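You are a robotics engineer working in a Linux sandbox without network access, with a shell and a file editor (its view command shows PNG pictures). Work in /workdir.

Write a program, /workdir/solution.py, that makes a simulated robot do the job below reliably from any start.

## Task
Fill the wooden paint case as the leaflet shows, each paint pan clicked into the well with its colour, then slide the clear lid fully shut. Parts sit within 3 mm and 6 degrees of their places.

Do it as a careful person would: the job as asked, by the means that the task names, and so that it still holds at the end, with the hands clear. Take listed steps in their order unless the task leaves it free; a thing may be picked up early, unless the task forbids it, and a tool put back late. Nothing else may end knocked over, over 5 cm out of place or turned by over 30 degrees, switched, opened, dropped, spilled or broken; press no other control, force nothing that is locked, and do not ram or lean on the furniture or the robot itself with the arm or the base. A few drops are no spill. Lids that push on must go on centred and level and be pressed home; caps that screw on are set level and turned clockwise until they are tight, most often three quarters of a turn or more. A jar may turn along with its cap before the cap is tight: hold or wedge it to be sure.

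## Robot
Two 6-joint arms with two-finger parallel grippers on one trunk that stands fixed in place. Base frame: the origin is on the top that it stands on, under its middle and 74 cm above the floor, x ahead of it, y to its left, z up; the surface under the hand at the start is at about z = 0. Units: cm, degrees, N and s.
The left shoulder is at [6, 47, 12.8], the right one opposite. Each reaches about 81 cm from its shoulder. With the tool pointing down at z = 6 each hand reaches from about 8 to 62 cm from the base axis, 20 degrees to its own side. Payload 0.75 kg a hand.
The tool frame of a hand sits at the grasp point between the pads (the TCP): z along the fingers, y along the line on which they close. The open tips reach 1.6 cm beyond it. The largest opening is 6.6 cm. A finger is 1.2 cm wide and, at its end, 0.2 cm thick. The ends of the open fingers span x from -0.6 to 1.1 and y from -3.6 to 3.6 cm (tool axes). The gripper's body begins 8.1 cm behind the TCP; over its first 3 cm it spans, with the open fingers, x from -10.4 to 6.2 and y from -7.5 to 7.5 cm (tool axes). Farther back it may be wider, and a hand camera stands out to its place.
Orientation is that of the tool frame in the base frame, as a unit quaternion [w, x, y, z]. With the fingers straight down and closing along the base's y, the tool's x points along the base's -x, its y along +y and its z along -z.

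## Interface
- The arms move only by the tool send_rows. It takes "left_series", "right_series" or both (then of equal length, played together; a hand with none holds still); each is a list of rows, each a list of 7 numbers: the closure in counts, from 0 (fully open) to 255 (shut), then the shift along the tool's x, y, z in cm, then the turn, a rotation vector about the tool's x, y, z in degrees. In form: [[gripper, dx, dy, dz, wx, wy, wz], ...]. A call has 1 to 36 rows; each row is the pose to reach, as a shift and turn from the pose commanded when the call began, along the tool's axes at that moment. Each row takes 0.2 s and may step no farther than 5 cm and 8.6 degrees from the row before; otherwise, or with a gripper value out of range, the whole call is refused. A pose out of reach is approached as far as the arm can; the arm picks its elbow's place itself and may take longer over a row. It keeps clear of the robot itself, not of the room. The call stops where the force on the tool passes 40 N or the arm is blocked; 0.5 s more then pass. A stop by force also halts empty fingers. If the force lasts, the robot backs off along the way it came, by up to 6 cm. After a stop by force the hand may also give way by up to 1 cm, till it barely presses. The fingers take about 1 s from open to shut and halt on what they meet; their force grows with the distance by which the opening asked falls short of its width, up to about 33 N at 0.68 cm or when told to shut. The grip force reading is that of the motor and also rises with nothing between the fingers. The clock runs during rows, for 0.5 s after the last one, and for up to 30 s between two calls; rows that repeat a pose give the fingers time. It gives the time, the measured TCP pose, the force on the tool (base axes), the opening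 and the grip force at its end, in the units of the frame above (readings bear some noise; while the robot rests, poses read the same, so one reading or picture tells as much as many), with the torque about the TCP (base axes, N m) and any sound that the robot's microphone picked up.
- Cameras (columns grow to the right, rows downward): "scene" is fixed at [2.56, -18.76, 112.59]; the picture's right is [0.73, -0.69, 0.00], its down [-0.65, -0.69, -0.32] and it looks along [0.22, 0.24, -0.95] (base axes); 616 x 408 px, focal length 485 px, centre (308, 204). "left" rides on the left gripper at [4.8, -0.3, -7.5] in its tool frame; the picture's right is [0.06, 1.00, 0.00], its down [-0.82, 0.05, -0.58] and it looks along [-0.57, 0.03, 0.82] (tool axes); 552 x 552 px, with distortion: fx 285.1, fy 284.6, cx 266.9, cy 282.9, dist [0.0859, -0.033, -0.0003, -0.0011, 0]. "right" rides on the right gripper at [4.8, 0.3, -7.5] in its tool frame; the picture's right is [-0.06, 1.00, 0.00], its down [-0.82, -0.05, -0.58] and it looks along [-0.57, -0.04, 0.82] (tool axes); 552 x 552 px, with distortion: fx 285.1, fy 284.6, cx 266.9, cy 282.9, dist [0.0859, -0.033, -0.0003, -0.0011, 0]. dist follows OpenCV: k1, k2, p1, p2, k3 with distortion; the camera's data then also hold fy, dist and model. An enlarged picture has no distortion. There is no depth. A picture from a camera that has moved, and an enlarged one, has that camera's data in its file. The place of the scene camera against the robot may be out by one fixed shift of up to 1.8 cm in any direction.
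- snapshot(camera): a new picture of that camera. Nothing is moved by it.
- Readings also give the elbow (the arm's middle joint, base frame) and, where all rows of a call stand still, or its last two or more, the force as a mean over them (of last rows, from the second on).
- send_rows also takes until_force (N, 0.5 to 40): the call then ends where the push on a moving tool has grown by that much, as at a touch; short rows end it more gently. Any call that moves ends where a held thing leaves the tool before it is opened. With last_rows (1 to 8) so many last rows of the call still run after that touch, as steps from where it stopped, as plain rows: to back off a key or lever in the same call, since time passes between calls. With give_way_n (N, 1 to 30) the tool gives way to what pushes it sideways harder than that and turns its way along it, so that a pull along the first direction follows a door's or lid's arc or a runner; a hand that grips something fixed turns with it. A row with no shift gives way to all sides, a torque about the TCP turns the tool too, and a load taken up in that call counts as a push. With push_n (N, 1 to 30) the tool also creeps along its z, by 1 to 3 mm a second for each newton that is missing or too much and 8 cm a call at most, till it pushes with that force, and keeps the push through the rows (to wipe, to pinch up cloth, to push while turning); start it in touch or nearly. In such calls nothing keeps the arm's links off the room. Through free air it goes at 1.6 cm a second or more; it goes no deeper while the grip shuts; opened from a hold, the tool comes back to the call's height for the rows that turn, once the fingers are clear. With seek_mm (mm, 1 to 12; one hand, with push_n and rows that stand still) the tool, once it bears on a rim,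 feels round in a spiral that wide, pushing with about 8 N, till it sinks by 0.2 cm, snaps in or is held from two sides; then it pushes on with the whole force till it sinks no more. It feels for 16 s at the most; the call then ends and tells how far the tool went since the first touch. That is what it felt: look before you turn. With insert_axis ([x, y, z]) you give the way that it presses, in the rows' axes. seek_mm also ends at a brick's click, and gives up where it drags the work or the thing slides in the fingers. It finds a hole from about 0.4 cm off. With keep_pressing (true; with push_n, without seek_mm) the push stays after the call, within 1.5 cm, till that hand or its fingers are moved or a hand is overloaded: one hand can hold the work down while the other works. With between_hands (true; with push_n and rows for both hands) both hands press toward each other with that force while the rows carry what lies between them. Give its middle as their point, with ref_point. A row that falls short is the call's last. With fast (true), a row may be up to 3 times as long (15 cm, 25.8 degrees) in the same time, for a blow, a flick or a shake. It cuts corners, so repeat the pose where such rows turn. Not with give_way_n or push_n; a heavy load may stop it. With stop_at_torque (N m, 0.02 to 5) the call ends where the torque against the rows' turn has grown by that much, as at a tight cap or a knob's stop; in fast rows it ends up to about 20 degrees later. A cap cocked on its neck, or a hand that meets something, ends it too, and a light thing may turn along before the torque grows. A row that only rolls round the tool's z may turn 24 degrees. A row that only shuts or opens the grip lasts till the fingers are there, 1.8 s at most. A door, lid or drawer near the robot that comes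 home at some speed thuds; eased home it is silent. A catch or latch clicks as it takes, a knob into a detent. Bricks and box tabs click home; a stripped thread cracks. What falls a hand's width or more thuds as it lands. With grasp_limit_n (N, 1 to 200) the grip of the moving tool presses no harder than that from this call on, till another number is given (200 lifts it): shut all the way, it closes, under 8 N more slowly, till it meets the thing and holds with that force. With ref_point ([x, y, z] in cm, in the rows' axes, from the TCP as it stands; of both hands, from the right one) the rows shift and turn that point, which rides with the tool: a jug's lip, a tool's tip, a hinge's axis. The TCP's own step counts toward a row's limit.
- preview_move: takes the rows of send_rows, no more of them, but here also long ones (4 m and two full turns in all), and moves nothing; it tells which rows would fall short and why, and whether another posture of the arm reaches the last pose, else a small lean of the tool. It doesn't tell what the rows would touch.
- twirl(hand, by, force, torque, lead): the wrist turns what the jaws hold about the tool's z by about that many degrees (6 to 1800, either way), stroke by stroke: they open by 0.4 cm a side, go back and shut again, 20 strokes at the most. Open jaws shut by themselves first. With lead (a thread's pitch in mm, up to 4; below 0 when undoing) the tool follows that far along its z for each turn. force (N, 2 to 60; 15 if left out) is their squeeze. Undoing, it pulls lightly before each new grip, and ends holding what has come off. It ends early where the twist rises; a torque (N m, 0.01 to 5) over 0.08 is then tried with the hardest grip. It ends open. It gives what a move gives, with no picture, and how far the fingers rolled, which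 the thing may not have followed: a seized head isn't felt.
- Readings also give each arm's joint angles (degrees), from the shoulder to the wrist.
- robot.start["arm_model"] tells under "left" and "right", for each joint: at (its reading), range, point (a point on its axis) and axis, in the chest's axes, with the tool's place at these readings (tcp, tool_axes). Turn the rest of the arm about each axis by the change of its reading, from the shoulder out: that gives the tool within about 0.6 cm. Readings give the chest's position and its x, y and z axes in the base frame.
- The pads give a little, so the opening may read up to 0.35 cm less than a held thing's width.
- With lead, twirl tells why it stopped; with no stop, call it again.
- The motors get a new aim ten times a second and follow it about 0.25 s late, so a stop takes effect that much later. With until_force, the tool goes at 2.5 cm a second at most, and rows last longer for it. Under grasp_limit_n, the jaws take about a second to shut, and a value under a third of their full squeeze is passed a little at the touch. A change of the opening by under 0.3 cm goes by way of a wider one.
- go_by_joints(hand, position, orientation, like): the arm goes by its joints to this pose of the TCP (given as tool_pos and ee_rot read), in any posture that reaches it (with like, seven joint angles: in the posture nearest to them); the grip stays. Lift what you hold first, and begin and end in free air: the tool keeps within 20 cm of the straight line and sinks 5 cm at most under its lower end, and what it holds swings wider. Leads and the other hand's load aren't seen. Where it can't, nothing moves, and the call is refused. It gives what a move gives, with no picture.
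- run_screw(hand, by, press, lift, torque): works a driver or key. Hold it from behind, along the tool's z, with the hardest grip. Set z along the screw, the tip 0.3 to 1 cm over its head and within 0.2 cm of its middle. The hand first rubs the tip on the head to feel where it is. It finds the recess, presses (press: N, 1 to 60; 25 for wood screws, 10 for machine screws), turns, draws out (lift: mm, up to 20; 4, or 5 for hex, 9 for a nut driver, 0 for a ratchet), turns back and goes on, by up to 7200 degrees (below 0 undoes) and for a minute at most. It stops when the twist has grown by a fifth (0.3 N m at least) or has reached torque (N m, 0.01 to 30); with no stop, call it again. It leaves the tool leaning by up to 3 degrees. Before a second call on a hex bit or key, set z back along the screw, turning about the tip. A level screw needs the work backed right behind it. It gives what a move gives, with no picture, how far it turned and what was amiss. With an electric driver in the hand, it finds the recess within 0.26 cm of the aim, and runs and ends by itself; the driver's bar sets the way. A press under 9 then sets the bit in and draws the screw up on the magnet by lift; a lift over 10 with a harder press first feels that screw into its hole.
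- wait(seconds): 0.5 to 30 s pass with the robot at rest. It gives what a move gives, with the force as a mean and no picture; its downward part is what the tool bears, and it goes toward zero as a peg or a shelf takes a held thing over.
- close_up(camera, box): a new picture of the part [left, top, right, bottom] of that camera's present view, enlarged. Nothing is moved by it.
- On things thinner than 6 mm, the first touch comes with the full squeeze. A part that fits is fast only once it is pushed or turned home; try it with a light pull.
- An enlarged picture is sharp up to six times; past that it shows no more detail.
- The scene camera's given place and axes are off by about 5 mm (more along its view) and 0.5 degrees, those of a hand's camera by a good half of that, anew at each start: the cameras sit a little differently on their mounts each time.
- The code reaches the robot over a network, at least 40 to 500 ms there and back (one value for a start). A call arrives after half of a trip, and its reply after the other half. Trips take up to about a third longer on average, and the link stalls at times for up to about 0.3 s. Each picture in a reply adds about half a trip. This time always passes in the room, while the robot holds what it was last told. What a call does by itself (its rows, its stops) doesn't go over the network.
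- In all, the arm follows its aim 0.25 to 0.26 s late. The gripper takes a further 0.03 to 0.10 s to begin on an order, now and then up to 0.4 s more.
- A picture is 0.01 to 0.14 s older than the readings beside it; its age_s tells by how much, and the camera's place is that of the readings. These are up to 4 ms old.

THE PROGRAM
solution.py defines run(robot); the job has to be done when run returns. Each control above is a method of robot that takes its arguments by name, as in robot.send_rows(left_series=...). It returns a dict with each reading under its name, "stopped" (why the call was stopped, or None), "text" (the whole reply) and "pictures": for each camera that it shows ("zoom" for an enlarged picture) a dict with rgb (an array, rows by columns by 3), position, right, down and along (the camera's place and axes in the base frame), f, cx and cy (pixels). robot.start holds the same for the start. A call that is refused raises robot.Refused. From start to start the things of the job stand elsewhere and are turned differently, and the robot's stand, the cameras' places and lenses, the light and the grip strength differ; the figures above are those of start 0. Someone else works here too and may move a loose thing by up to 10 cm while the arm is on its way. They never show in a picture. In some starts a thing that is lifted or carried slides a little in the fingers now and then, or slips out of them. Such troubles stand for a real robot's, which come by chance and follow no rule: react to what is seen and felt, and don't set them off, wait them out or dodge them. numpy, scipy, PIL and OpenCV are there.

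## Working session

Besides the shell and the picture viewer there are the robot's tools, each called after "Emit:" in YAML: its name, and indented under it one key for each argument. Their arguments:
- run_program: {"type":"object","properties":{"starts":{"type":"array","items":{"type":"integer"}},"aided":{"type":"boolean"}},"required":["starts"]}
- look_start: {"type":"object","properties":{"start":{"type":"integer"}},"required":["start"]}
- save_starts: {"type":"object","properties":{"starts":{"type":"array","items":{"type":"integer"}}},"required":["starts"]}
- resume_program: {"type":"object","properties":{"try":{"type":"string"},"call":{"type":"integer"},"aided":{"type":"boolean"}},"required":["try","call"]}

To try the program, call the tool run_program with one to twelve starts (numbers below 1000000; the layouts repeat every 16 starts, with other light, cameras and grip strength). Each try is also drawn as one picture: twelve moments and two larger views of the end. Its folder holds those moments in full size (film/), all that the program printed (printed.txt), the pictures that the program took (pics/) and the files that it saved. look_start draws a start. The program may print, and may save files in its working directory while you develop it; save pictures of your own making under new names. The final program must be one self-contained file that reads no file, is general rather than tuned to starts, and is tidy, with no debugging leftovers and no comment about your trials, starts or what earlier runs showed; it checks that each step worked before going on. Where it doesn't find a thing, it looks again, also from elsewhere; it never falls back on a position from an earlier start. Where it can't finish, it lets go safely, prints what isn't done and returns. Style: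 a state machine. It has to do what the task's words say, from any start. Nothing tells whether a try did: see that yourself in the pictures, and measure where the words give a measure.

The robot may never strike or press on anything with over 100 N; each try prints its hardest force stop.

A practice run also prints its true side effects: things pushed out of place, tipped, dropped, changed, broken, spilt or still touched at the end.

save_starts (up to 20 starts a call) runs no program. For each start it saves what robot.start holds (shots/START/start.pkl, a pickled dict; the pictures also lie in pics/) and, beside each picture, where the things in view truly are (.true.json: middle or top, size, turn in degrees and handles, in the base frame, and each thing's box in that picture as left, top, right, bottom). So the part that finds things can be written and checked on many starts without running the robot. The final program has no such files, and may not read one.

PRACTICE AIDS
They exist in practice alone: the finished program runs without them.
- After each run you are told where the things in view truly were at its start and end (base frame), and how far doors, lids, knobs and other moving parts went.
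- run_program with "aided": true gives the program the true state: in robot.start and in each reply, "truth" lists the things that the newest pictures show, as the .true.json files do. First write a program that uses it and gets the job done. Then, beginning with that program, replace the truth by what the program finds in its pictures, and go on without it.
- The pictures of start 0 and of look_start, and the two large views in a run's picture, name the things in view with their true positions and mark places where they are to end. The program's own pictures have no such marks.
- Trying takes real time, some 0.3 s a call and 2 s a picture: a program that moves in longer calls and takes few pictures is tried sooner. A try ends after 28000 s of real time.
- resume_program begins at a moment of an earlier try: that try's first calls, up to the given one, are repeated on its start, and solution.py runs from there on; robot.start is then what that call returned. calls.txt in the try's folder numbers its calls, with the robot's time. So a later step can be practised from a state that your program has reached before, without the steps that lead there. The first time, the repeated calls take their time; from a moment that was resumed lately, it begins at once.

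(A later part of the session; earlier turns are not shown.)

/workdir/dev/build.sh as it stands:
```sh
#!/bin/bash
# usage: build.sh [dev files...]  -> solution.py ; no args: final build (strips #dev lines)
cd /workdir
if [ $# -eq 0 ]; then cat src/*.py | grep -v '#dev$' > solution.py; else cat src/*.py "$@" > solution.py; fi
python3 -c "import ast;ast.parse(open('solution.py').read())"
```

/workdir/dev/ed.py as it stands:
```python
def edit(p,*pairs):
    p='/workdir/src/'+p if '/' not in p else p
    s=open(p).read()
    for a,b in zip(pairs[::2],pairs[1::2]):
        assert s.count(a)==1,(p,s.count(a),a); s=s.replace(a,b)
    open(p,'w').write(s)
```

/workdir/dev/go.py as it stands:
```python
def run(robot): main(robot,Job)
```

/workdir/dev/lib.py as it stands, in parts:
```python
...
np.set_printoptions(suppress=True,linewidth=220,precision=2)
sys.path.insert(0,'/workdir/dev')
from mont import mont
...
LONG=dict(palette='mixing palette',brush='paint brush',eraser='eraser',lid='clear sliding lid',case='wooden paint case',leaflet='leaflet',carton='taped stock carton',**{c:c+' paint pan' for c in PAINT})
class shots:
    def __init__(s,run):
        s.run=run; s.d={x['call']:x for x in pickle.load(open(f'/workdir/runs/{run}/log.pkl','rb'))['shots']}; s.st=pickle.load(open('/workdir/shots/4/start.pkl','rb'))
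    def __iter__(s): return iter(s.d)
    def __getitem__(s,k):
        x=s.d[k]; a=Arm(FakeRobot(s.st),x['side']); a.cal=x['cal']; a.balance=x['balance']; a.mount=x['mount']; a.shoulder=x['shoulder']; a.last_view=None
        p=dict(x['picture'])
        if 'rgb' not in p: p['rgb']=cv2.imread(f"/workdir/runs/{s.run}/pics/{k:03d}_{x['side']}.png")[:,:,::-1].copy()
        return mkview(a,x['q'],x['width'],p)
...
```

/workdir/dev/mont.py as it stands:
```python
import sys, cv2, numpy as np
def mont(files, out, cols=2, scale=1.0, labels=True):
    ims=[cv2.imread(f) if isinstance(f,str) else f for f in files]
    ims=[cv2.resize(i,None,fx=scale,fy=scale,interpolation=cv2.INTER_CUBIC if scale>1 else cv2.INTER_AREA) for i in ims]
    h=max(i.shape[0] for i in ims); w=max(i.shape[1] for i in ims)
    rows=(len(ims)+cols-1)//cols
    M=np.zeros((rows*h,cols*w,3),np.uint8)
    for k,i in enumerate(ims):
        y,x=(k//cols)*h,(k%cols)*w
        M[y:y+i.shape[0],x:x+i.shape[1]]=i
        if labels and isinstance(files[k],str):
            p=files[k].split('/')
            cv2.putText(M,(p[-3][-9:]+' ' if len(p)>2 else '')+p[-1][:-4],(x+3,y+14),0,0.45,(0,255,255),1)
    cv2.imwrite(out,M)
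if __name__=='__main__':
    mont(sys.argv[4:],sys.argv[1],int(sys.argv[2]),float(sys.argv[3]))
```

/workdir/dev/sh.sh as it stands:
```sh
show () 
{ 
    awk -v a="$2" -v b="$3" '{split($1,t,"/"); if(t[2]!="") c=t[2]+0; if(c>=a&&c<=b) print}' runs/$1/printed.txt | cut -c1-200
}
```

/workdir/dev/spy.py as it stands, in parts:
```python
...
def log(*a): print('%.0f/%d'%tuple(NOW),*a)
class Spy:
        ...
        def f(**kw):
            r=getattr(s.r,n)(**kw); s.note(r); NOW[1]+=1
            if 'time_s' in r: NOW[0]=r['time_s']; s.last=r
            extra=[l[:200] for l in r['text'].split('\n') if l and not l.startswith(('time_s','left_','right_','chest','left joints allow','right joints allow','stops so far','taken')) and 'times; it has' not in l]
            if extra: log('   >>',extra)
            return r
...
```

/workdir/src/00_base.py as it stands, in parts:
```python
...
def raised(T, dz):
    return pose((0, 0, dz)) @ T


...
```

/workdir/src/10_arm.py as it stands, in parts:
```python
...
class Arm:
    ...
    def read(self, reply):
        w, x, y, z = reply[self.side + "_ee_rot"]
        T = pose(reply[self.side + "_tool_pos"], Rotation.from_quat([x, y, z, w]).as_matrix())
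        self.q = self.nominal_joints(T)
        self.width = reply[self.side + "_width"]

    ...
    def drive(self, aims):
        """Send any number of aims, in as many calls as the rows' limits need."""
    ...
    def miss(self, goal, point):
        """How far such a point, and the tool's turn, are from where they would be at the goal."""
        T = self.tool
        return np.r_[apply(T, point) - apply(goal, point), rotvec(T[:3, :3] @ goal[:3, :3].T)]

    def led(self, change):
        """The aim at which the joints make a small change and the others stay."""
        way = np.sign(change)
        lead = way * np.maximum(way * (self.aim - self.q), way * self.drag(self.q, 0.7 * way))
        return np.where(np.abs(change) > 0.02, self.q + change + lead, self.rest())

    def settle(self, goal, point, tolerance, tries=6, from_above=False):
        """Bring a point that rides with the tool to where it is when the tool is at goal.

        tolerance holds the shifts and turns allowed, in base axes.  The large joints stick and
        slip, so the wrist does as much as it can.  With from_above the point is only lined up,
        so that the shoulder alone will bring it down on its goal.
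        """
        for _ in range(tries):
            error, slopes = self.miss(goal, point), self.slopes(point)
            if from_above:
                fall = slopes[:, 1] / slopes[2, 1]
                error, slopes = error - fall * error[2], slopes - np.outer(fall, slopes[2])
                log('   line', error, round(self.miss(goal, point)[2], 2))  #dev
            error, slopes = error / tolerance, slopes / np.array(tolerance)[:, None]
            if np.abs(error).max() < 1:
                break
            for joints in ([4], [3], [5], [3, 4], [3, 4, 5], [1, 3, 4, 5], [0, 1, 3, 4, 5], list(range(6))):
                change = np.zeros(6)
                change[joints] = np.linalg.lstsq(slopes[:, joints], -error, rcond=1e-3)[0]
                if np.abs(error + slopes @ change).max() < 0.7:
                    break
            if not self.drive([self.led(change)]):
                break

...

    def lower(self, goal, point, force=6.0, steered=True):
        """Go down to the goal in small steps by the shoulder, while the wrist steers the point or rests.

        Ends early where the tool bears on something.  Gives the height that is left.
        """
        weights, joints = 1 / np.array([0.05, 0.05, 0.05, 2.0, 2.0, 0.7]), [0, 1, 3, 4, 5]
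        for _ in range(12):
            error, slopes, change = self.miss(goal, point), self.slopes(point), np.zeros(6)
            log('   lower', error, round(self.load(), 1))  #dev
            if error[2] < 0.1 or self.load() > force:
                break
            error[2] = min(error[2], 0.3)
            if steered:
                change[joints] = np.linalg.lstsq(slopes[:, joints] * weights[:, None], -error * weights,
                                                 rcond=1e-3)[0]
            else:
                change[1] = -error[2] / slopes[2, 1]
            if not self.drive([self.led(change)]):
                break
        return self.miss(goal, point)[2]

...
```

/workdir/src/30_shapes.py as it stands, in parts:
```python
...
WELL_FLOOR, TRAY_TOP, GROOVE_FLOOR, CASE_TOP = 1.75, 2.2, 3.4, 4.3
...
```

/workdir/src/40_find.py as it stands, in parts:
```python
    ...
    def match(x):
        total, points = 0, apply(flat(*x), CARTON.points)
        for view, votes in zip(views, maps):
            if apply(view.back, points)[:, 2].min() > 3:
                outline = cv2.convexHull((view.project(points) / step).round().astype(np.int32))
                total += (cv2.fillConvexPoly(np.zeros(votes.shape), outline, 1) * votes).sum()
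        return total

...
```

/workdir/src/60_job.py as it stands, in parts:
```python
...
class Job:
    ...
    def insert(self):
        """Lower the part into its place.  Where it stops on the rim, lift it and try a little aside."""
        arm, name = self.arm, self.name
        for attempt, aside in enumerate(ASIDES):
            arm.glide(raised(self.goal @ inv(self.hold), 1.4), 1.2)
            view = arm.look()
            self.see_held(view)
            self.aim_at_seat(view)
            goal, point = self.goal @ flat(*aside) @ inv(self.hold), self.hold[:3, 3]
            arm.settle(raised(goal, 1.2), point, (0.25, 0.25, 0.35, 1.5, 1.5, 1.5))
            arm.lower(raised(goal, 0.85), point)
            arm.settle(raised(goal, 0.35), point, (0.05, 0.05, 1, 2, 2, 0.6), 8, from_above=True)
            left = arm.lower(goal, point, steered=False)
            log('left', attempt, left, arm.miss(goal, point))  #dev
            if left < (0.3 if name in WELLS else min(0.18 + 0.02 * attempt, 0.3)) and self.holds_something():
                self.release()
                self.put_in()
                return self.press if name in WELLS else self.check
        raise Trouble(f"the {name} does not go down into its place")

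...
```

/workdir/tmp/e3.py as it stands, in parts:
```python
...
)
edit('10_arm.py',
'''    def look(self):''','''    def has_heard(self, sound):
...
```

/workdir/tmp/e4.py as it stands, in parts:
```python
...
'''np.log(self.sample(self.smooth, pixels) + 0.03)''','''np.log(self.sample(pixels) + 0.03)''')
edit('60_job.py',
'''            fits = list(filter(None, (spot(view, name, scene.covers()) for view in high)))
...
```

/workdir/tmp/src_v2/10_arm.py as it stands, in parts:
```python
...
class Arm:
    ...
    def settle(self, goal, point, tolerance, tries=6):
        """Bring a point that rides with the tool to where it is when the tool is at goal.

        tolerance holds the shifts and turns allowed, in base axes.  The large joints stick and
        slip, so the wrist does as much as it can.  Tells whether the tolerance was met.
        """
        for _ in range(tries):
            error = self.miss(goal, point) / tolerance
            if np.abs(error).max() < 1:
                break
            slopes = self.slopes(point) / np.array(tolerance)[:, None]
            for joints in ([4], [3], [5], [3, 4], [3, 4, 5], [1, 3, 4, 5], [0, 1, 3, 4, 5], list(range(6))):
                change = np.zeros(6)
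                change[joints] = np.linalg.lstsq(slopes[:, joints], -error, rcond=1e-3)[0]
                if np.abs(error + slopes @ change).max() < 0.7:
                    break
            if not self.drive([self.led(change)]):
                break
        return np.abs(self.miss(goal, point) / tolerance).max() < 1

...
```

```bash
cd /workdir && cat > tmp/e5.py <<'EOF'
import sys; sys.path.insert(0,'/workdir/dev')
from ed import edit
edit('10_arm.py',
'''    def lower(self, goal, point, force=6.0, steered=True):
        """Go down to the goal in small steps by the shoulder, while the wrist steers the point or rests.
''','''    def plunge(self, goal, point, beyond):
        """Line the point up over the goal, and take it through there in one move of the shoulder."""
        self.settle(goal, point, (0.05, 0.05, 1, 2, 2, 0.6), 8, from_above=True)
        change, aim = np.zeros(6), self.aim.copy()
        change[1] = -(self.miss(goal, point)[2] + beyond) / self.slopes(point)[2, 1]
        aim[1] = self.led(change)[1]
        self.drive([aim])

    def lower(self, goal, point, force=6.0):
        """Go down to the goal in small steps by the shoulder, while the wrist steers the point.
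''',
'''            error, slopes, change = self.miss(goal, point), self.slopes(point), np.zeros(6)
''','''            error = self.miss(goal, point)
''',
'''            if steered:
                change[joints] = np.linalg.lstsq(slopes[:, joints] * weights[:, None], -error * weights,
                                                 rcond=1e-3)[0]
            else:
                change[1] = -error[2] / slopes[2, 1]
''','''            change = np.zeros(6)
            slopes = self.slopes(point)[:, joints] * weights[:, None]
            change[joints] = np.linalg.lstsq(slopes, -error * weights, rcond=1e-3)[0]
''')
edit('60_job.py',
'''            arm.lower(raised(goal, 0.85), point)
            arm.settle(raised(goal, 0.35), point, (0.05, 0.05, 1, 2, 2, 0.6), 8, from_above=True)
            left = arm.lower(goal, point, steered=False)
''','''            arm.lower(raised(goal, 0.9), point)
            arm.plunge(raised(goal, TRAY_TOP - WELL_FLOOR), point, 0.3)
            left = arm.lower(goal, point)
''')
EOF
python3 tmp/e5.py; python3 - <<'EOF'
exec(open('/workdir/dev/lib.py').read())
import os
S=shots('017_start5'); print(list(S)[:34]); print(sorted(os.listdir('/workdir/runs/017_start5/pics'))[:90:2])
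EOF
head -12 runs/017_start5/calls.txt | cut -c1-150
```

```text
[0, 10, 12, 14, 16, 18, 20, 22, 25, 27, 29, 31, 33, 35, 39, 41, 43, 45, 47, 49, 52, 54, 56, 58, 60, 62, 65, 72, 74, 90, 93, 101, 103, 124]
['000_left.json', '000_right.json', '000_scene.json', '007_left.json', '009_right.json', '012_left.json', '015_left.json', '017_left.json', '020_left.json', '022_left.json', '025_left.json', '027_left.json', '031_left.json', '033_left.json', '036_left.json', '038_left.json', '041_left.json', '043_left.json', '049_right.json', '052_right.json', '054_right.json', '057_right.json', '059_right.json', '062_right.json', '066_right.json', '068_right.json', '071_right.json', '073_right.json', '076_right.json', '078_right.json', '082_left.json', '093_left.json', '095_left.json', '113_left.json', '114_left.json', '117_left.json', '126_left.json', '128_left.json', '151_left.json', '152_left.json', '155_left.json', '163_left.json', '166_left.json', '184_left.json', '185_left.json']
1 0.8 s go_by_joints
2 1.9 s send_rows
3 2.8 s go_by_joints
4 3.9 s send_rows
5 5.9 s send_rows
6 6.1 s snapshot
7 9.5 s send_rows
8 9.7 s snapshot
9 12.7 s send_rows
10 12.8 s snapshot
11 18.1 s send_rows
12 18.3 s snapshot
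```

```bash
cd /workdir && python3 - <<'EOF'
import sys; sys.path.insert(0,'/workdir/dev')
from ed import edit
edit('/workdir/dev/lib.py',
'''cv2.imread(f"/workdir/runs/{s.run}/pics/{k:03d}_{x['side']}.png")[:,:,::-1].copy()''','''cv2.imread(picfile(s.run,k))[:,:,::-1].copy()''',
'''class shots:''','''def picfile(run,k):
    calls=[int(l.split()[0]) for l in open(f'/workdir/runs/{run}/calls.txt') if 'snapshot' in l]
    files=sorted((f for f in glob.glob(f'/workdir/runs/{run}/pics/*.png') if '/000_' not in f),key=lambda f:int(f.split('/')[-1].split('_')[0]))
    return files[calls.index(k)-len(calls)]
class shots:''')
exec(open('/workdir/dev/lib.py').read())
S=shots('017_start5')
for k in list(S)[1::12]:
    print(k,np.abs(cv2.imread(picfile('017_start5',k))[:,:,::-1].astype(int)-S.d[k]['picture']['rgb']).max(),end='; ')
EOF
dev/build.sh dev/spy.py dev/go.py; rm -rf runs/017_start{1,10,12,13,14,15,3,6,8,9}
```

```text
10 0; 35 0; 62 0; 154 0; 240 0; 317 0; 
```

Emit:
run_program:
  starts: [1,12,13,14,15,3,6,8,9,10]
  aided: true

```text
start 1: the program ran to its end; ended at 703 s after 451 calls; force stops 0; side effects: none; picture: runs/018_start1/film.png
truly, at the start (base frame, cm): wooden paint case middle [36.3, -0.8, 2.2], turned -5.0 degrees; mixing palette middle [11.4, -22.6, 0.8], turned 45.0 degrees; paint brush middle [17.8, 6.7, 0.6], turned -95.0 degrees; eraser middle [18.8, -9.4, 0.8], turned 165.0 degrees; clear sliding lid middle [34.9, -31.1, 1.1], turned -137.0 degrees; yellow paint pan middle [34.1, 19.9, 0.8], turned 162.0 degrees; orange paint pan middle [31.5, 26.3, 0.8], turned -87.0 degrees; red paint pan middle [25.4, 14.4, 0.8], turned -68.0 degrees; purple paint pan middle [42.0, 37.2, 0.8], turned -133.0 degrees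; blue paint pan middle [11.1, 0.8, 0.8], turned -8.0 degrees; green paint pan middle [16.2, 17.7, 0.8], turned -113.0 degrees; leaflet middle [60.8, 2.5, 13.3], turned -92.0 degrees
truly, at the end (base frame, cm): wooden paint case middle [28.7, -0.7, 2.2], turned -64.0 degrees; mixing palette middle [33.8, -6.7, 2.5], turned 116.0 degrees; paint brush middle [23.4, -1.0, 2.6], turned -64.0 degrees; eraser middle [27.7, -9.6, 2.5], turned 116.0 degrees; clear sliding lid middle [29.0, -1.1, 4.5], turned -64.0 degrees; red paint pan middle [33.9, -1.2, 2.5], turned 46.0 degrees; purple paint pan middle [25.0, 5.6, 2.5], turned 160.0 degrees; green paint pan middle [29.4, -3.4, 2.5], turned -174.0 degrees; taped stock carton middle [63.5, -45.0, 6.5], turned -88.0 degrees
np.float64(0.9), 150) lid [-0.04 -0.04 -0.02 -0.08  0.97  0.08] 0.89 345
673/435    nose [8.09 0.07 3.43] knob [29.09  0.1   3.35] [-0.12  0.23  0.07]
673/436    truth lid [18.6   0.05  4.4 ] yaw 0.0 tilt 0 [3.3, 5.5] case [28.7, -0.7, 2.2] -64.0 0
677/438 watch case (array([-0.04, -0.01, -0.  , -0.05,  0.13,  0.  ]), np.float64(0.95), 158) lid [-0.06  0.01  0.01 -0.13  0.42 -0.01] 0.95 358
677/438    nose [ 3.52 -0.01  3.51] knob [24.52  0.02  3.39] [-0.04  0.32  0.09]
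677/439    truth lid [14.04  0.05  4.5 ] yaw 0.0 tilt 0 [3.4, 5.6] case [28.7, -0.7, 2.2] -64.0 0
677/439 STATE shut_lid lid
691/444    truth lid [0.04 0.09 4.5 ] yaw 0.0 tilt 0 [3.4, 5.5] case [28.7, -0.7, 2.2] -64.0 0
695/447 STATE choose lid
695/447 STATE inspect lid
697/449 case (array([ 0.11, -0.04, -0.17, -0.03, -0.11, -0.14]), np.float64(0.88), 372)
697/449 seated lid [ 0.02  0.07 -0.02  0.03 -0.13  0.06] 0.94 411 rise 0.0
697/449 STATE choose lid
697/449 STATE finish lid
The case is filled and its lid is shut.

start 12: the program ran to its end; ended at 584 s after 382 calls; force stops 0; side effects: none; picture: runs/018_start12/film.png
truly, at the start (base frame, cm): wooden paint case middle [34.0, 4.0, 2.2], turned -90.0 degrees; mixing palette middle [4.8, -14.8, 0.8], turned 141.0 degrees; paint brush middle [23.0, -6.0, 0.6], turned -91.0 degrees; eraser middle [17.3, -7.3, 0.8], turned 34.0 degrees; clear sliding lid middle [40.8, -25.5, 1.1], turned -87.0 degrees; yellow paint pan middle [31.4, 32.7, 0.8], turned -44.0 degrees; orange paint pan middle [13.2, 9.2, 0.8], turned -142.0 degrees; red paint pan middle [30.8, 25.8, 0.8], turned -38.0 degrees; purple paint pan middle [17.6, 3.5, 0.8], turned 100.0 degrees; blue paint pan middle [46.6, 4.2, 0.8], turned -146.0 degrees; green paint pan middle [22.4, 21.3, 0.8], turned 124.0 degrees; leaflet middle [61.2, 5.2, 13.3], turned -91.0 degrees
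truly, at the end (base frame, cm): wooden paint case middle [34.4, 3.3, 2.2], turned -81.0 degrees; mixing palette middle [37.4, -4.0, 2.5], turned -81.0 degrees; paint brush middle [29.0, 5.3, 2.5], turned -81.0 degrees; eraser middle [30.7, -4.8, 2.5], turned 99.0 degrees; clear sliding lid middle [34.4, 2.9, 4.5], turned -81.0 degrees; yellow paint pan middle [37.6, 11.2, 2.5], turned 0.0 degrees; orange paint pan middle [38.4, 6.3, 2.5], turned -53.0 degrees; red paint pan middle [39.1, 1.3, 2.5], turned -32.0 degrees; purple paint pan middle [32.7, 10.4, 2.5], turned 114.0 degrees; blue paint pan middle [33.4, 5.5, 2.5], turned -39.0 degrees; green paint pan middle [34.2, 0.6, 2.5], turned 137.0 degrees; taped stock carton middle [63.5, -45.0, 6.5], turned -88.0 degrees
, np.float64(0.94), 153) lid [-0.03 -0.03 -0.11  0.04  0.98  0.1 ] 0.93 321
552/366    nose [7.98 0.09 3.45] knob [28.98  0.06  3.4 ] [-0.14  0.14 -0.07]
552/367    truth lid [18.39  0.05  4.4 ] yaw 0.0 tilt 0 [3.3, 5.5] case [34.4, 3.3, 2.2] -81.0 0
556/369 watch case (array([-0.03, -0.02, -0.01, -0.03,  0.34,  0.05]), np.float64(0.98), 157) lid [-0.03 -0.01 -0.01 -0.08  0.57  0.1 ] 0.94 322
556/369    nose [3.53 0.08 3.46] knob [24.53  0.08  3.4 ] [-0.03  0.16 -0.01]
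556/370    truth lid [14.03  0.03  4.4 ] yaw 0.0 tilt 0 [3.3, 5.5] case [34.4, 3.3, 2.2] -81.0 0
556/370 STATE shut_lid lid
570/375    truth lid [-0.05 -0.06  4.5 ] yaw 0.0 tilt 0 [3.4, 5.5] case [34.4, 3.3, 2.2] -81.0 0
575/378 STATE choose lid
575/378 STATE inspect lid
578/380 case (array([ 0.34,  0.13, -0.07,  0.12, -0.02, -0.19]), np.float64(0.89), 407)
578/380 seated lid [-0.03 -0.    0.    0.17 -0.13 -0.11] 0.95 324 rise 0.0
578/380 STATE choose lid
578/380 STATE finish lid
The case is filled and its lid is shut.

start 13: the program ran to its end; ended at 704 s after 437 calls; force stops 0; side effects: none; picture: runs/018_start13/film.png
truly, at the start (base frame, cm): wooden paint case middle [30.8, 10.9, 2.2], turned -4.0 degrees; mixing palette middle [7.0, -12.9, 0.8], turned 99.0 degrees; paint brush middle [10.5, 13.1, 0.6], turned 27.0 degrees; eraser middle [9.2, -1.2, 0.8], turned 98.0 degrees; clear sliding lid middle [30.0, -30.5, 1.1], turned 161.0 degrees; yellow paint pan middle [22.5, 42.9, 0.8], turned -47.0 degrees; orange paint pan middle [31.3, 37.9, 0.8], turned -150.0 degrees; red paint pan middle [18.8, 30.8, 0.8], turned 76.0 degrees; purple paint pan middle [22.5, -7.3, 0.8], turned 109.0 degrees; green paint pan middle [37.4, 31.8, 0.8], turned 20.0 degrees; leaflet middle [55.5, 6.2, 13.3], turned -86.0 degrees; taped stock carton middle [58.5, -40.0, 6.5], turned -88.0 degrees
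truly, at the end (base frame, cm): wooden paint case middle [25.5, 9.4, 2.2], turned -66.0 degrees; mixing palette middle [30.5, 3.2, 2.5], turned -66.0 degrees; paint brush middle [20.2, 9.1, 2.6], turned -66.0 degrees; eraser middle [24.2, 0.6, 2.5], turned 114.0 degrees; clear sliding lid middle [25.8, 9.0, 4.5], turned -66.0 degrees; yellow paint pan middle [26.6, 17.9, 2.5], turned -145.0 degrees; orange paint pan middle [28.6, 13.3, 2.5], turned 89.0 degrees; red paint pan middle [30.7, 8.7, 2.5], turned -17.0 degrees; purple paint pan middle [22.0, 15.8, 2.5], turned 119.0 degrees; blue paint pan middle [24.0, 11.3, 2.5], turned -24.0 degrees; green paint pan middle [26.1, 6.7, 2.5], turned -69.0 degrees; taped stock carton middle [58.5, -40.0, 6.5], turned -88.0 degrees; taped stock carton middle [58.5, -75.0, 5.5], turned -92.0 degrees
), np.float64(0.95), 185) lid [-0.03 -0.03  0.08  0.36  0.38  0.29] 0.97 349
673/421    nose [ 8.06 -0.02  3.43] knob [29.06 -0.02  3.48] [ 0.23 -0.15  0.  ]
673/422    truth lid [18.53  0.09  4.5 ] yaw 0.0 tilt 0 [3.4, 5.6] case [25.5, 9.4, 2.2] -66.0 0
677/424 watch case (array([-0.01, -0.  , -0.06,  0.09,  0.06,  0.04]), np.float64(0.97), 190) lid [-0.02 -0.04  0.04  0.35  0.52  0.04] 1.0 340
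677/424    nose [3.59 0.07 3.48] knob [24.59  0.03  3.38] [ 0.27  0.27 -0.1 ]
677/425    truth lid [14.05  0.11  4.5 ] yaw 0.0 tilt 0 [3.4, 5.5] case [25.5, 9.4, 2.2] -66.0 0
677/425 STATE shut_lid lid
690/430    truth lid [0.04 0.11 4.5 ] yaw 0.0 tilt 0 [3.4, 5.5] case [25.5, 9.4, 2.2] -66.0 0
696/433 STATE choose lid
696/433 STATE inspect lid
698/435 case (array([ 0.07, -0.03, -0.03,  0.34, -0.1 , -0.14]), np.float64(0.87), 461)
698/435 seated lid [ 0.01  0.1  -0.   -0.02 -0.09  0.1 ] 0.97 424 rise 0.0
698/435 STATE choose lid
698/435 STATE finish lid
The case is filled and its lid is shut.

start 14: the program ran to its end; ended at 1028 s after 804 calls; force stops 0; side effects: none; picture: runs/018_start14/film.png
truly, at the start (base frame, cm): wooden paint case middle [37.1, -5.6, 2.2], turned -75.0 degrees; mixing palette middle [22.9, -36.9, 0.8], turned 93.0 degrees; paint brush middle [18.9, -9.3, 0.6], turned -98.0 degrees; eraser middle [16.2, -24.3, 0.8], turned -20.0 degrees; clear sliding lid middle [40.0, -32.6, 1.1], turned -91.0 degrees; yellow paint pan middle [6.8, 13.5, 0.8], turned -74.0 degrees; orange paint pan middle [17.4, 10.9, 0.8], turned 129.0 degrees; red paint pan middle [29.9, 21.0, 0.8], turned 36.0 degrees; purple paint pan middle [12.9, -7.8, 0.8], turned -143.0 degrees; blue paint pan middle [37.5, 15.3, 0.8], turned 153.0 degrees; green paint pan middle [38.0, 29.7, 0.8], turned -133.0 degrees; leaflet middle [60.2, -4.7, 13.3], turned -91.0 degrees
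truly, at the end (base frame, cm): wooden paint case middle [37.1, -5.7, 2.2], turned -82.0 degrees; mixing palette middle [40.2, -13.0, 2.5], turned 98.0 degrees; paint brush middle [31.9, -3.7, 2.5], turned -81.0 degrees; eraser middle [33.4, -13.8, 2.5], turned 98.0 degrees; clear sliding lid middle [37.3, -6.2, 4.5], turned -82.0 degrees; yellow paint pan middle [40.4, 2.1, 2.5], turned -77.0 degrees; orange paint pan middle [41.1, -2.8, 2.5], turned 56.0 degrees; red paint pan middle [41.9, -7.8, 2.5], turned -41.0 degrees; purple paint pan middle [35.5, 1.4, 2.5], turned -132.0 degrees; blue paint pan middle [36.2, -3.6, 2.5], turned 125.0 degrees; green paint pan middle [36.9, -8.5, 2.5], turned 140.0 degrees; taped stock carton middle [63.5, -55.0, 6.5], turned -88.0 degrees
oat64(0.97), 256) lid [-0.07 -0.07 -0.08  0.07  0.67  0.27] 0.9 326
998/788    nose [7.95 0.09 3.41] knob [28.95  0.08  3.41] [ 0.04  0.01 -0.01]
998/789    truth lid [18.46  0.17  4.5 ] yaw 0.0 tilt 0 [3.4, 5.5] case [37.1, -5.7, 2.2] -82.0 0
1002/791 watch case (array([-0.05, -0.02, -0.11, -0.04,  0.15, -0.01]), np.float64(0.94), 248) lid [-0.06 -0.02 -0.14 -0.05  0.78  0.03] 0.95 377
1002/791    nose [3.62 0.08 3.45] knob [24.62  0.13  3.25] [0.14 0.54 0.16]
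1002/792    truth lid [14.12  0.17  4.4 ] yaw 0.0 tilt 0 [3.3, 5.5] case [37.1, -5.7, 2.2] -82.0 0
1002/792 STATE shut_lid lid
1015/797    truth lid [0.06 0.03 4.5 ] yaw 0.0 tilt 0 [3.4, 5.5] case [37.1, -5.7, 2.2] -82.0 0
1020/800 STATE choose lid
1020/800 STATE inspect lid
1023/802 case (array([ 0.32,  0.02, -0.08,  0.08, -0.04, -0.1 ]), np.float64(0.89), 415)
1023/802 seated lid [-0.02  0.06 -0.    0.18 -0.14 -0.11] 0.94 343 rise 0.0
1023/802 STATE choose lid
1023/802 STATE finish lid
The case is filled and its lid is shut.

start 15: the program ran to its end; ended at 588 s after 382 calls; force stops 0; side effects: none; picture: runs/018_start15/film.png
truly, at the start (base frame, cm): wooden paint case middle [33.7, 4.0, 2.2], turned -91.0 degrees; mixing palette middle [18.8, -25.0, 0.8], turned -160.0 degrees; paint brush middle [20.9, 7.2, 0.6], turned -86.0 degrees; eraser middle [9.3, -5.8, 0.8], turned 43.0 degrees; clear sliding lid middle [36.6, -22.2, 1.1], turned -94.0 degrees; yellow paint pan middle [34.9, 23.7, 0.8], turned 134.0 degrees; orange paint pan middle [24.4, 24.4, 0.8], turned -150.0 degrees; red paint pan middle [41.1, 25.9, 0.8], turned -42.0 degrees; purple paint pan middle [48.2, 32.5, 0.8], turned 148.0 degrees; blue paint pan middle [25.1, 40.6, 0.8], turned -178.0 degrees; green paint pan middle [13.0, 8.3, 0.8], turned 101.0 degrees; leaflet middle [59.4, -2.0, 13.3], turned -93.0 degrees
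truly, at the end (base frame, cm): wooden paint case middle [33.7, 4.0, 2.2], turned -90.0 degrees; mixing palette middle [35.5, -3.7, 2.5], turned -90.0 degrees; eraser middle [28.7, -3.6, 2.5], turned 90.0 degrees; clear sliding lid middle [33.7, 3.5, 4.5], turned -90.0 degrees; yellow paint pan middle [38.1, 11.2, 2.5], turned 75.0 degrees; orange paint pan middle [38.1, 6.2, 2.5], turned -97.0 degrees; red paint pan middle [38.1, 1.2, 2.5], turned -48.0 degrees; purple paint pan middle [33.1, 11.3, 2.5], turned 76.0 degrees; blue paint pan middle [33.1, 6.3, 2.5], turned 152.0 degrees; green paint pan middle [33.1, 1.3, 2.5], turned 138.0 degrees; taped stock carton middle [63.5, -45.0, 6.5], turned -88.0 degrees
  ]), np.float64(0.92), 144) lid [-0.05 -0.04  0.09  0.31  1.37  0.3 ] 0.96 282
558/366    nose [ 8.03 -0.06  3.41] knob [29.03  0.09  3.27] [0.22 0.41 0.42]
558/367    truth lid [18.55  0.13  4.4 ] yaw 1.0 tilt 1 [3.2, 5.5] case [33.7, 4.0, 2.2] -91.0 0
562/369 watch case (array([-0.01,  0.01,  0.05,  0.2 ,  0.16, -0.04]), np.float64(0.91), 143) lid [-0.01 -0.05  0.04 -0.17  0.6   0.13] 0.98 270
562/369    nose [3.46 0.07 3.53] knob [24.46  0.1   3.35] [-0.3   0.49  0.07]
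562/370    truth lid [13.95  0.15  4.5 ] yaw 0.0 tilt 0 [3.3, 5.6] case [33.7, 4.0, 2.2] -91.0 0
562/370 STATE shut_lid lid
575/375    truth lid [0.05 0.   4.5 ] yaw 0.0 tilt 0 [3.4, 5.5] case [33.7, 4.0, 2.2] -90.0 0
580/378 STATE choose lid
580/378 STATE inspect lid
582/380 case (array([ 0.14,  0.03, -0.02,  0.24, -0.02,  0.03]), np.float64(0.89), 397)
582/380 seated lid [-0.01  0.07 -0.01  0.02 -0.17  0.1 ] 0.9 346 rise 0.0
582/380 STATE choose lid
582/380 STATE finish lid
The case is filled and its lid is shut.

start 3: the program ran to its end; ended at 789 s after 623 calls; force stops 0; side effects: none; picture: runs/018_start3/film.png
truly, at the start (base frame, cm): wooden paint case middle [31.3, 3.3, 2.2], turned -92.0 degrees; mixing palette middle [15.0, -20.0, 0.8], turned -3.0 degrees; paint brush middle [15.4, -6.6, 0.6], turned -106.0 degrees; eraser middle [4.8, -23.3, 0.8], turned -25.0 degrees; clear sliding lid middle [24.1, -39.0, 1.1], turned 73.0 degrees; orange paint pan middle [28.4, 30.0, 0.8], turned 22.0 degrees; red paint pan middle [24.0, 23.3, 0.8], turned 43.0 degrees; purple paint pan middle [35.2, 24.0, 0.8], turned 63.0 degrees; blue paint pan middle [8.7, -5.6, 0.8], turned 33.0 degrees; green paint pan middle [13.2, 12.4, 0.8], turned 166.0 degrees; leaflet middle [56.2, 2.2, 13.3], turned -89.0 degrees
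truly, at the end (base frame, cm): wooden paint case middle [31.4, 3.3, 2.2], turned -92.0 degrees; mixing palette middle [33.0, -4.4, 2.5], turned 88.0 degrees; paint brush middle [26.5, 6.3, 2.5], turned -92.0 degrees; eraser middle [26.2, -4.0, 2.5], turned -92.0 degrees; clear sliding lid middle [31.3, 2.9, 4.5], turned -92.0 degrees; yellow paint pan middle [36.0, 10.5, 2.5], turned -19.0 degrees; orange paint pan middle [35.8, 5.5, 2.5], turned 42.0 degrees; red paint pan middle [35.7, 0.5, 2.5], turned 105.0 degrees; purple paint pan middle [31.0, 10.6, 2.5], turned 7.0 degrees; blue paint pan middle [30.8, 5.6, 2.5], turned -46.0 degrees; green paint pan middle [30.7, 0.6, 2.5], turned -169.0 degrees; taped stock carton middle [58.5, -50.0, 6.5], turned -88.0 degrees
, np.float64(0.94), 181) lid [-0.03 -0.01 -0.    0.1   0.73 -0.07] 0.99 312
759/607    nose [8.01 0.07 3.44] knob [29.01  0.04  3.47] [-0.21 -0.08 -0.08]
759/608    truth lid [18.46 -0.04  4.5 ] yaw 0.0 tilt 0 [3.4, 5.6] case [31.4, 3.3, 2.2] -92.0 0
763/610 watch case (array([-0.04, -0.02, -0.04,  0.02,  0.25,  0.02]), np.float64(0.97), 185) lid [-0.07  0.02 -0.06 -0.1   0.41 -0.04] 0.98 325
763/610    nose [3.54 0.05 3.46] knob [24.54  0.14  3.39] [-0.31  0.2   0.24]
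763/611    truth lid [13.96  0.    4.4 ] yaw 0.0 tilt 0 [3.4, 5.5] case [31.4, 3.3, 2.2] -92.0 0
763/611 STATE shut_lid lid
776/616    truth lid [-0.05 -0.09  4.5 ] yaw 0.0 tilt 0 [3.4, 5.5] case [31.4, 3.3, 2.2] -92.0 0
781/619 STATE choose lid
781/619 STATE inspect lid
783/621 case (array([ 0.27, -0.06, -0.13,  0.02, -0.01, -0.09]), np.float64(0.86), 387)
783/621 seated lid [-0.02  0.01 -0.01  0.03 -0.09  0.11] 0.89 338 rise 0.0
783/621 STATE choose lid
783/621 STATE finish lid
The case is filled and its lid is shut.

start 6: the program ran to its end; ended at 428 s after 320 calls; force stops 0; side effects: none; picture: runs/018_start6/film.png
truly, at the start (base frame, cm): wooden paint case middle [37.6, 5.3, 2.2], turned -99.0 degrees; mixing palette middle [9.5, -24.7, 0.8], turned 69.0 degrees; paint brush middle [21.1, -15.6, 0.6], turned -79.0 degrees; eraser middle [14.7, 5.4, 0.8], turned 99.0 degrees; clear sliding lid middle [35.3, -26.9, 1.1], turned -100.0 degrees; yellow paint pan middle [26.3, 35.9, 0.8], turned 132.0 degrees; orange paint pan middle [16.7, 27.6, 0.8], turned 74.0 degrees; red paint pan middle [31.1, 23.2, 0.8], turned -62.0 degrees; purple paint pan middle [3.0, 20.4, 0.8], turned 4.0 degrees; blue paint pan middle [10.5, 19.9, 0.8], turned -158.0 degrees; green paint pan middle [20.9, 7.2, 0.8], turned 175.0 degrees; leaflet middle [61.2, 6.9, 13.3], turned -89.0 degrees
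truly, at the end (base frame, cm): wooden paint case middle [37.6, 5.3, 2.2], turned -99.0 degrees; mixing palette middle [38.3, -2.7, 2.5], turned 81.0 degrees; paint brush middle [33.1, 8.8, 2.5], turned -100.0 degrees; eraser middle [31.6, -1.3, 2.5], turned 81.0 degrees; clear sliding lid middle [35.3, -26.9, 1.1], turned -100.0 degrees; yellow paint pan middle [43.1, 11.8, 2.5], turned 50.0 degrees; orange paint pan middle [42.3, 6.9, 2.5], turned -63.0 degrees; red paint pan middle [41.5, 2.0, 2.5], turned -54.0 degrees; purple paint pan middle [38.2, 12.6, 2.5], turned 1.0 degrees; blue paint pan middle [37.4, 7.7, 2.5], turned -143.0 degrees; green paint pan middle [36.6, 2.7, 2.5], turned -174.0 degrees; leaflet middle [61.2, 6.9, 13.3], turned -89.0 degrees
 -1.01  0.51  0.3 ] 0.4
411/302    lower [-0.01 -0.02  0.1  -1.01  0.53  0.14] 1.1
411/302 left 0 0.0999844534467611 [-0.01 -0.02  0.1  -1.01  0.53  0.14]
413/303 STATE check brush
Trouble: the right hand cannot reach where it has to go.
413/303 STATE recover brush
Trouble: the right hand cannot reach where it has to go.
414/305 STATE recover brush
Trouble: the right hand cannot reach where it has to go.
416/307 STATE recover brush
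Trouble: the right hand cannot reach where it has to go.
418/309 STATE recover brush
Trouble: the right hand cannot reach where it has to go.
420/311 STATE recover brush
Trouble: the right hand cannot reach where it has to go.
421/313 STATE recover brush
Trouble: the right hand cannot reach where it has to go.
423/315 STATE recover brush
Trouble: the right hand cannot reach where it has to go.
425/317 STATE recover brush
Trouble: the right hand cannot reach where it has to go.
426/319 STATE give_up brush
426/319 STATE finish brush
Not in place: brush, lid.

start 8: the program ran to its end; ended at 621 s after 407 calls; force stops 0; side effects: none; picture: runs/018_start8/film.png
truly, at the start (base frame, cm): wooden paint case middle [33.8, 3.2, 2.2], turned -78.0 degrees; mixing palette middle [12.8, -7.1, 0.8], turned 24.0 degrees; paint brush middle [13.5, 17.8, 0.6], turned 86.0 degrees; eraser middle [8.1, -24.3, 0.8], turned 6.0 degrees; clear sliding lid middle [28.7, -28.3, 1.1], turned -164.0 degrees; yellow paint pan middle [24.4, 32.2, 0.8], turned -56.0 degrees; orange paint pan middle [43.2, 24.2, 0.8], turned 110.0 degrees; red paint pan middle [31.3, 38.8, 0.8], turned 81.0 degrees; purple paint pan middle [13.3, 6.2, 0.8], turned -122.0 degrees; blue paint pan middle [8.1, 27.1, 0.8], turned -66.0 degrees; green paint pan middle [36.2, 29.6, 0.8], turned 45.0 degrees; leaflet middle [59.8, -1.1, 13.3], turned -94.0 degrees
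truly, at the end (base frame, cm): wooden paint case middle [33.8, 3.2, 2.2], turned -78.0 degrees; mixing palette middle [37.3, -4.0, 2.5], turned -78.0 degrees; eraser middle [30.5, -5.2, 2.5], turned 102.0 degrees; clear sliding lid middle [34.0, 2.8, 4.5], turned -78.0 degrees; red paint pan middle [38.6, 1.4, 2.5], turned 96.0 degrees; green paint pan middle [33.7, 0.4, 2.5], turned 45.0 degrees; taped stock carton middle [63.5, -45.0, 6.5], turned -88.0 degrees
 np.float64(0.95), 178) lid [-0.11 -0.   -0.04  0.1   0.89  0.05] 0.93 293
590/391    nose [ 7.89 -0.01  3.44] knob [28.89 -0.    3.41] [0.19 0.1  0.02]
590/392    truth lid [18.44 -0.13  4.5 ] yaw 0.0 tilt 0 [3.4, 5.6] case [33.8, 3.2, 2.2] -78.0 0
594/394 watch case (array([-0.02,  0.01, -0.02,  0.14,  0.2 , -0.07]), np.float64(0.97), 180) lid [ 0.01 -0.1   0.02 -0.15  0.56  0.07] 0.96 304
594/394    nose [3.51 0.07 3.48] knob [24.51  0.    3.41] [-0.13  0.19 -0.18]
594/395    truth lid [14.04 -0.12  4.5 ] yaw -1.0 tilt 0 [3.4, 5.6] case [33.8, 3.2, 2.2] -78.0 0
594/395 STATE shut_lid lid
608/400    truth lid [-0.04  0.01  4.5 ] yaw 0.0 tilt 0 [3.4, 5.5] case [33.8, 3.2, 2.2] -78.0 0
612/403 STATE choose lid
612/403 STATE inspect lid
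615/405 case (array([ 0.21, -0.03, -0.03,  0.05,  0.08, -0.01]), np.float64(0.81), 369)
615/405 seated lid [-0.02  0.07  0.    0.15 -0.08 -0.1 ] 0.93 323 rise 0.0
615/405 STATE choose lid
615/405 STATE finish lid
The case is filled and its lid is shut.

start 9: the program ran to its end; ended at 553 s after 398 calls; force stops 0; side effects: none; picture: runs/018_start9/film.png
truly, at the start (base frame, cm): wooden paint case middle [36.9, 3.0, 2.2], turned -101.0 degrees; mixing palette middle [19.0, 5.0, 0.8], turned -97.0 degrees; paint brush middle [11.6, 17.7, 0.6], turned 94.0 degrees; eraser middle [13.7, -1.9, 0.8], turned 66.0 degrees; clear sliding lid middle [29.9, -33.0, 1.1], turned 168.0 degrees; yellow paint pan middle [28.8, 24.0, 0.8], turned 64.0 degrees; orange paint pan middle [45.3, 22.1, 0.8], turned -89.0 degrees; red paint pan middle [21.6, 12.5, 0.8], turned -5.0 degrees; purple paint pan middle [35.4, 26.7, 0.8], turned -3.0 degrees; blue paint pan middle [22.9, 24.6, 0.8], turned 94.0 degrees; green paint pan middle [37.2, 34.0, 0.8], turned -32.0 degrees; leaflet middle [60.6, 3.0, 13.3], turned -93.0 degrees
truly, at the end (base frame, cm): wooden paint case middle [36.9, 3.0, 2.2], turned -100.0 degrees; mixing palette middle [37.5, -4.8, 2.5], turned -100.0 degrees; paint brush middle [32.5, 6.8, 2.6], turned -100.0 degrees; eraser middle [30.7, -3.5, 2.5], turned 80.0 degrees; clear sliding lid middle [36.9, 2.6, 4.5], turned -100.0 degrees; yellow paint pan middle [42.5, 9.4, 2.5], turned 56.0 degrees; orange paint pan middle [41.6, 4.5, 2.5], turned -62.0 degrees; red paint pan middle [40.7, -0.4, 2.5], turned 44.0 degrees; purple paint pan middle [37.6, 10.3, 2.5], turned -55.0 degrees; blue paint pan middle [36.7,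 5.4, 2.5], turned 96.0 degrees; green paint pan middle [35.8, 0.5, 2.5], turned -57.0 degrees; taped stock carton middle [63.5, -45.0, 6.5], turned -88.0 degrees
12]), np.float64(0.95), 191) lid [-0.08 -0.02 -0.1  -0.05  1.41  0.05] 0.95 354
519/381    nose [7.92 0.05 3.48] knob [28.92  0.06  3.31] [0.08 0.47 0.05]
519/382    truth lid [18.34 -0.04  4.4 ] yaw 0.0 tilt 0 [3.3, 5.5] case [36.9, 3.0, 2.2] -100.0 0
523/384 watch case (array([-0.03, -0.03, -0.11, -0.13,  0.08, -0.11]), np.float64(0.97), 195) lid [-0.06 -0.02 -0.12 -0.07  0.18  0.  ] 0.96 350
523/384    nose [3.43 0.03 3.49] knob [24.42  0.11  3.32] [0.09 0.45 0.22]
523/385    truth lid [13.87 -0.01  4.4 ] yaw 0.0 tilt 0 [3.3, 5.5] case [36.9, 3.0, 2.2] -100.0 0
523/385 STATE shut_lid lid
536/390    truth lid [-0.06  0.07  4.5 ] yaw 0.0 tilt 0 [3.4, 5.5] case [36.9, 3.0, 2.2] -100.0 0
541/393 STATE choose lid
541/393 STATE inspect lid
547/396 case (array([ 0.16,  0.19, -0.02,  0.05, -0.  , -0.13]), np.float64(0.8), 363)
547/396 seated lid [-0.02  0.08 -0.01  0.02 -0.03  0.07] 0.85 334 rise 0.0
547/396 STATE choose lid
547/396 STATE finish lid
The case is filled and its lid is shut.

start 10: the program ran to its end; ended at 548 s after 365 calls; force stops 0; side effects: none; picture: runs/018_start10/film.png
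truly, at the start (base frame, cm): wooden paint case middle [35.3, 0.5, 2.2], turned -92.0 degrees; mixing palette middle [11.7, -5.0, 0.8], turned -127.0 degrees; paint brush middle [22.8, 22.8, 0.6], turned -9.0 degrees; eraser middle [20.3, -22.7, 0.8], turned -148.0 degrees; clear sliding lid middle [38.3, -26.3, 1.1], turned -111.0 degrees; yellow paint pan middle [18.8, 28.5, 0.8], turned 95.0 degrees; orange paint pan middle [14.8, 12.5, 0.8], turned 4.0 degrees; red paint pan middle [36.5, 18.7, 0.8], turned 43.0 degrees; purple paint pan middle [34.1, 25.7, 0.8], turned 64.0 degrees; blue paint pan middle [40.4, 32.2, 0.8], turned 10.0 degrees; green paint pan middle [45.0, 19.7, 0.8], turned 121.0 degrees; leaflet middle [60.7, 10.6, 13.3], turned -89.0 degrees
truly, at the end (base frame, cm): wooden paint case middle [35.3, 0.5, 2.2], turned -92.0 degrees; mixing palette middle [36.9, -7.3, 2.5], turned -92.0 degrees; paint brush middle [30.5, 3.5, 2.5], turned -92.0 degrees; eraser middle [30.2, -6.8, 2.5], turned -92.0 degrees; clear sliding lid middle [35.4, 0.1, 4.5], turned -92.0 degrees; yellow paint pan middle [40.0, 7.7, 2.5], turned 101.0 degrees; orange paint pan middle [39.8, 2.7, 2.5], turned 43.0 degrees; red paint pan middle [39.6, -2.3, 2.5], turned 54.0 degrees; purple paint pan middle [35.0, 7.9, 2.5], turned 8.0 degrees; blue paint pan middle [34.8, 2.9, 2.5], turned -4.0 degrees; green paint pan middle [34.6, -2.1, 2.5], turned 95.0 degrees; taped stock carton middle [63.5, -45.0, 6.5], turned -88.0 degrees
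float64(0.9), 148) lid [-0.06 -0.04  0.08 -0.03  1.11 -0.18] 0.96 294
518/349    nose [ 7.98 -0.    3.46] knob [28.98  0.05  3.35] [-0.16  0.29  0.14]
518/350    truth lid [18.46  0.06  4.4 ] yaw 0.0 tilt 0 [3.3, 5.6] case [35.3, 0.5, 2.2] -92.0 0
521/352 watch case (array([-0.01, -0.01,  0.04,  0.21,  0.17, -0.03]), np.float64(0.93), 154) lid [ 0.04  0.01 -0.03  0.07 -0.05  0.15] 0.98 280
521/352    nose [ 3.58 -0.02  3.44] knob [24.58  0.05  3.45] [-0.19 -0.03  0.21]
521/353    truth lid [14.06  0.11  4.5 ] yaw 0.0 tilt 0 [3.4, 5.5] case [35.3, 0.5, 2.2] -92.0 0
521/353 STATE shut_lid lid
535/358    truth lid [-0.05  0.11  4.5 ] yaw 0.0 tilt 0 [3.4, 5.5] case [35.3, 0.5, 2.2] -92.0 0
540/361 STATE choose lid
540/361 STATE inspect lid
542/363 case (array([ 0.17,  0.03, -0.14,  0.03,  0.  , -0.1 ]), np.float64(0.87), 450)
542/363 seated lid [-0.01  0.08 -0.01 -0.01 -0.07  0.04] 0.91 417 rise 0.0
542/363 STATE choose lid
542/363 STATE finish lid
The case is filled and its lid is shut.
```

```bash
cd /workdir && source dev/sh.sh; cat > dev/sum.py <<'EOF'
import sys,glob,re,os
for d in sorted(glob.glob(f'/workdir/runs/{sys.argv[1]}_start*'),key=lambda d:int(d.split('start')[-1])):
    f=d+'/log.txt' if os.path.exists(d+'/log.txt') else d+'/printed.txt'
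    L=open(f).read().split('\n'); name=''; hops={}; ev=[]; call=''
    for l in L:
        m=re.match(r'\d+/(\d+)',l); call=m.group(1) if m else call
        if 'STATE' in l:
            name=l.split()[-1]
            if l.split()[2] in('revisit','drag_case','search','set_down'): ev.append(f'{l.split()[2]}:{name[:3]}@{call}')
        if re.match(r'\S+ left \d',l): hops[name]=hops.get(name,0)+1
        if l.startswith(('Trouble','Traceback','Not in')): ev.append(f'[{l.replace("Trouble: the ","")[:46]}@{call}]')
        if '>>' in l and ('stopped' in l or 'pop' in l or 'thud' in l or 'reach' in l): ev.append('<'+l.split('>>')[1][3:70]+'>')
    print(d.split('/')[-1],call,{k[:3]:v for k,v in hops.items() if v>1},' '.join(ev)[:900])
EOF
python3 dev/sum.py 018; grep -h "truth brush" runs/018_*/printed.txt | cut -c1-100; show 018_start6 282 303 | cut -c1-160
```

```text
018_start1 449 {} [fingers did not close on the red.@69] [red is no longer where it was seen.@76] search:red@80 drag_case:era@310 drag_case:lid@375 drag_case:lid@392 drag_case:lid@406
018_start3 621 {'bru': 21} [brush does not go down into its place.@395] [brush does not go down into its place.@501] set_down:bru@505 [lid is not in the fingers as it was.@561] [lid is not in the fingers as it was.@568] set_down:lid@572
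018_start6 319 {'era': 2} [right hand cannot reach where it has to go.@303] [right hand cannot reach where it has to go.@303] [right hand cannot reach where it has to go.@305] [right hand cannot reach where it has to go.@307] [right hand cannot reach where it has to go.@309] [right hand cannot reach where it has to go.@311] [right hand cannot reach where it has to go.@313] [right hand cannot reach where it has to go.@315] [right hand cannot reach where it has to go.@317] [Not in place: brush, lid.@319]
018_start8 405 {'era': 4} [lid has slipped out of the fingers.@361] <stopped (right hand): the held thing left the tool; the commanded p> search:lid@367
018_start9 396 {'era': 4} 
018_start10 363 {} 
018_start12 380 {} drag_case:bru@302
018_start13 435 {'era': 2} set_down:pal@250 drag_case:lid@361 drag_case:lid@376 drag_case:lid@391
018_start14 802 {'era': 31} set_down:red@72 set_down:gre@181 [eraser does not go down into its place.@402] [eraser does not go down into its place.@546] set_down:era@550 [eraser does not go down into its place.@694] drag_case:lid@760
018_start15 380 {'era': 2, 'bru': 2} set_down:era@260
542/365    truth brush [-0.09 -0.15  2.5 ] yaw 0.0 tilt 0 [2.0, 3.1] case [35.6, -2.9, 2.2] 1.0 0
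480/323    truth brush [-0.03 -0.    2.5 ] yaw 0.0 tilt 0 [2.0, 3.1] case [35.3, 0.5, 2.2] -92.0 0
518/339    truth brush [-0.02 -0.12  2.5 ] yaw 0.0 tilt 0 [2.0, 3.1] case [34.4, 3.3, 2.2] -81.0 0
547/353    truth brush [-0.16 -0.12  2.6 ] yaw 0.0 tilt 2 [1.9, 3.2] case [30.8, 10.9, 2.2] -4.0 0
942/751    truth brush [ 0.04 -0.01  2.5 ] yaw 0.0 tilt 0 [2.0, 3.1] case [37.2, -6.3, 2.2] -73.0 0
513/338    truth brush [ 0.09 -0.15  2.5 ] yaw 1.0 tilt 0 [2.0, 3.1] case [33.7, 4.0, 2.2] -91.0 0
638/517    truth brush [ -1.16 -10.65   0.6 ] yaw 2.0 tilt 36 [-0.2, 1.4] case [31.4, 3.3, 2.2] -92.
681/549    truth brush [-0.03 -0.1   2.5 ] yaw 0.0 tilt 36 [1.7, 3.4] case [31.4, 3.3, 2.2] -92.0 0
522/350    truth brush [ 0.01 -0.03  2.5 ] yaw 0.0 tilt 0 [2.0, 3.1] case [33.8, 3.2, 2.2] -78.0 0
481/356    truth brush [-0.18 -0.09  2.6 ] yaw 0.0 tilt 26 [1.8, 3.4] case [36.9, 3.0, 2.2] -100.0 0
390/282 case (array([ 0.02, -0.01, -0.02,  0.01,  0.15,  0.08]), np.float64(0.93), 440)
390/283    truth eraser [-0.04  0.01  2.5 ] yaw 0.0 tilt 0 [1.7, 3.2] case [37.6, 5.3, 2.2] -99.0 0
390/283 seated eraser [-0.06  0.04 -0.    0.   -0.01 -0.02] 1.0 58 rise -0.0
390/283 STATE choose eraser
390/283 STATE approach brush
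390/283 plan brush right 2.69 [ 22.22 -17.24   2.03] pitch 12 width 1.2 3.2 spot False
392/284 STATE grasp brush
392/285 part [-0.02 -0.05 -0.09 -0.    0.05  0.15] 0.97 127
395/287    lower [ 0.    0.01  0.51 -0.15  0.23  0.47] -2.3
396/288    lower [ 0.07  0.09  0.23 -0.22  0.17  0.31] -2.7
397/289    lower [ 0.07  0.05  0.13 -0.3   0.17 -0.43] 1.9
398/290    lower [-0.02  0.   -0.06 -0.71  0.29  0.34] -0.3
399/291 grasped [-0.03  0.01 -0.07 -0.7   0.29  0.42] 1.09
401/292 STATE carry brush
404/294 held [ 0.05 -0.01 -0.05  0.03  0.6   0.55] 0.89 84
404/294 case (array([ 0.07,  0.02, -0.01,  0.19,  0.05, -0.23]), np.float64(0.8), 99)
404/294 STATE insert brush
406/296 held [ 0.   -0.   -0.02  0.64 -0.68  0.06] 0.91 86
406/296 case None
406/296    lower [ 0.17 -0.11  0.48 -0.69 -0.4   0.13] 0.5
407/297    lower [-0.07 -0.06  0.22 -0.69  0.38 -0.21] 0.8
408/298    lower [ 0.06  0.13 -0.11 -0.3   0.26 -0.21] -0.2
408/298    line [ 0.03  0.08  0.   -0.57  0.41 -0.21] 0.34
409/299    line [-0.02 -0.01  0.   -0.85  0.53 -0.2 ] 0.39
410/300    lower [-0.03 -0.01  0.36 -0.84  0.55 -0.19] -0.0
410/301    lower [-0.04 -0.02  0.15 -1.01  0.51  0.3 ] 0.4
411/302    lower [-0.01 -0.02  0.1  -1.01  0.53  0.14] 1.1
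411/302 left 0 0.0999844534467611 [-0.01 -0.02  0.1  -1.01  0.53  0.14]
413/303 STATE check brush
Trouble: the right hand cannot reach where it has to go.
413/303 STATE recover brush
Trouble: the right hand cannot reach where it has to go.
```

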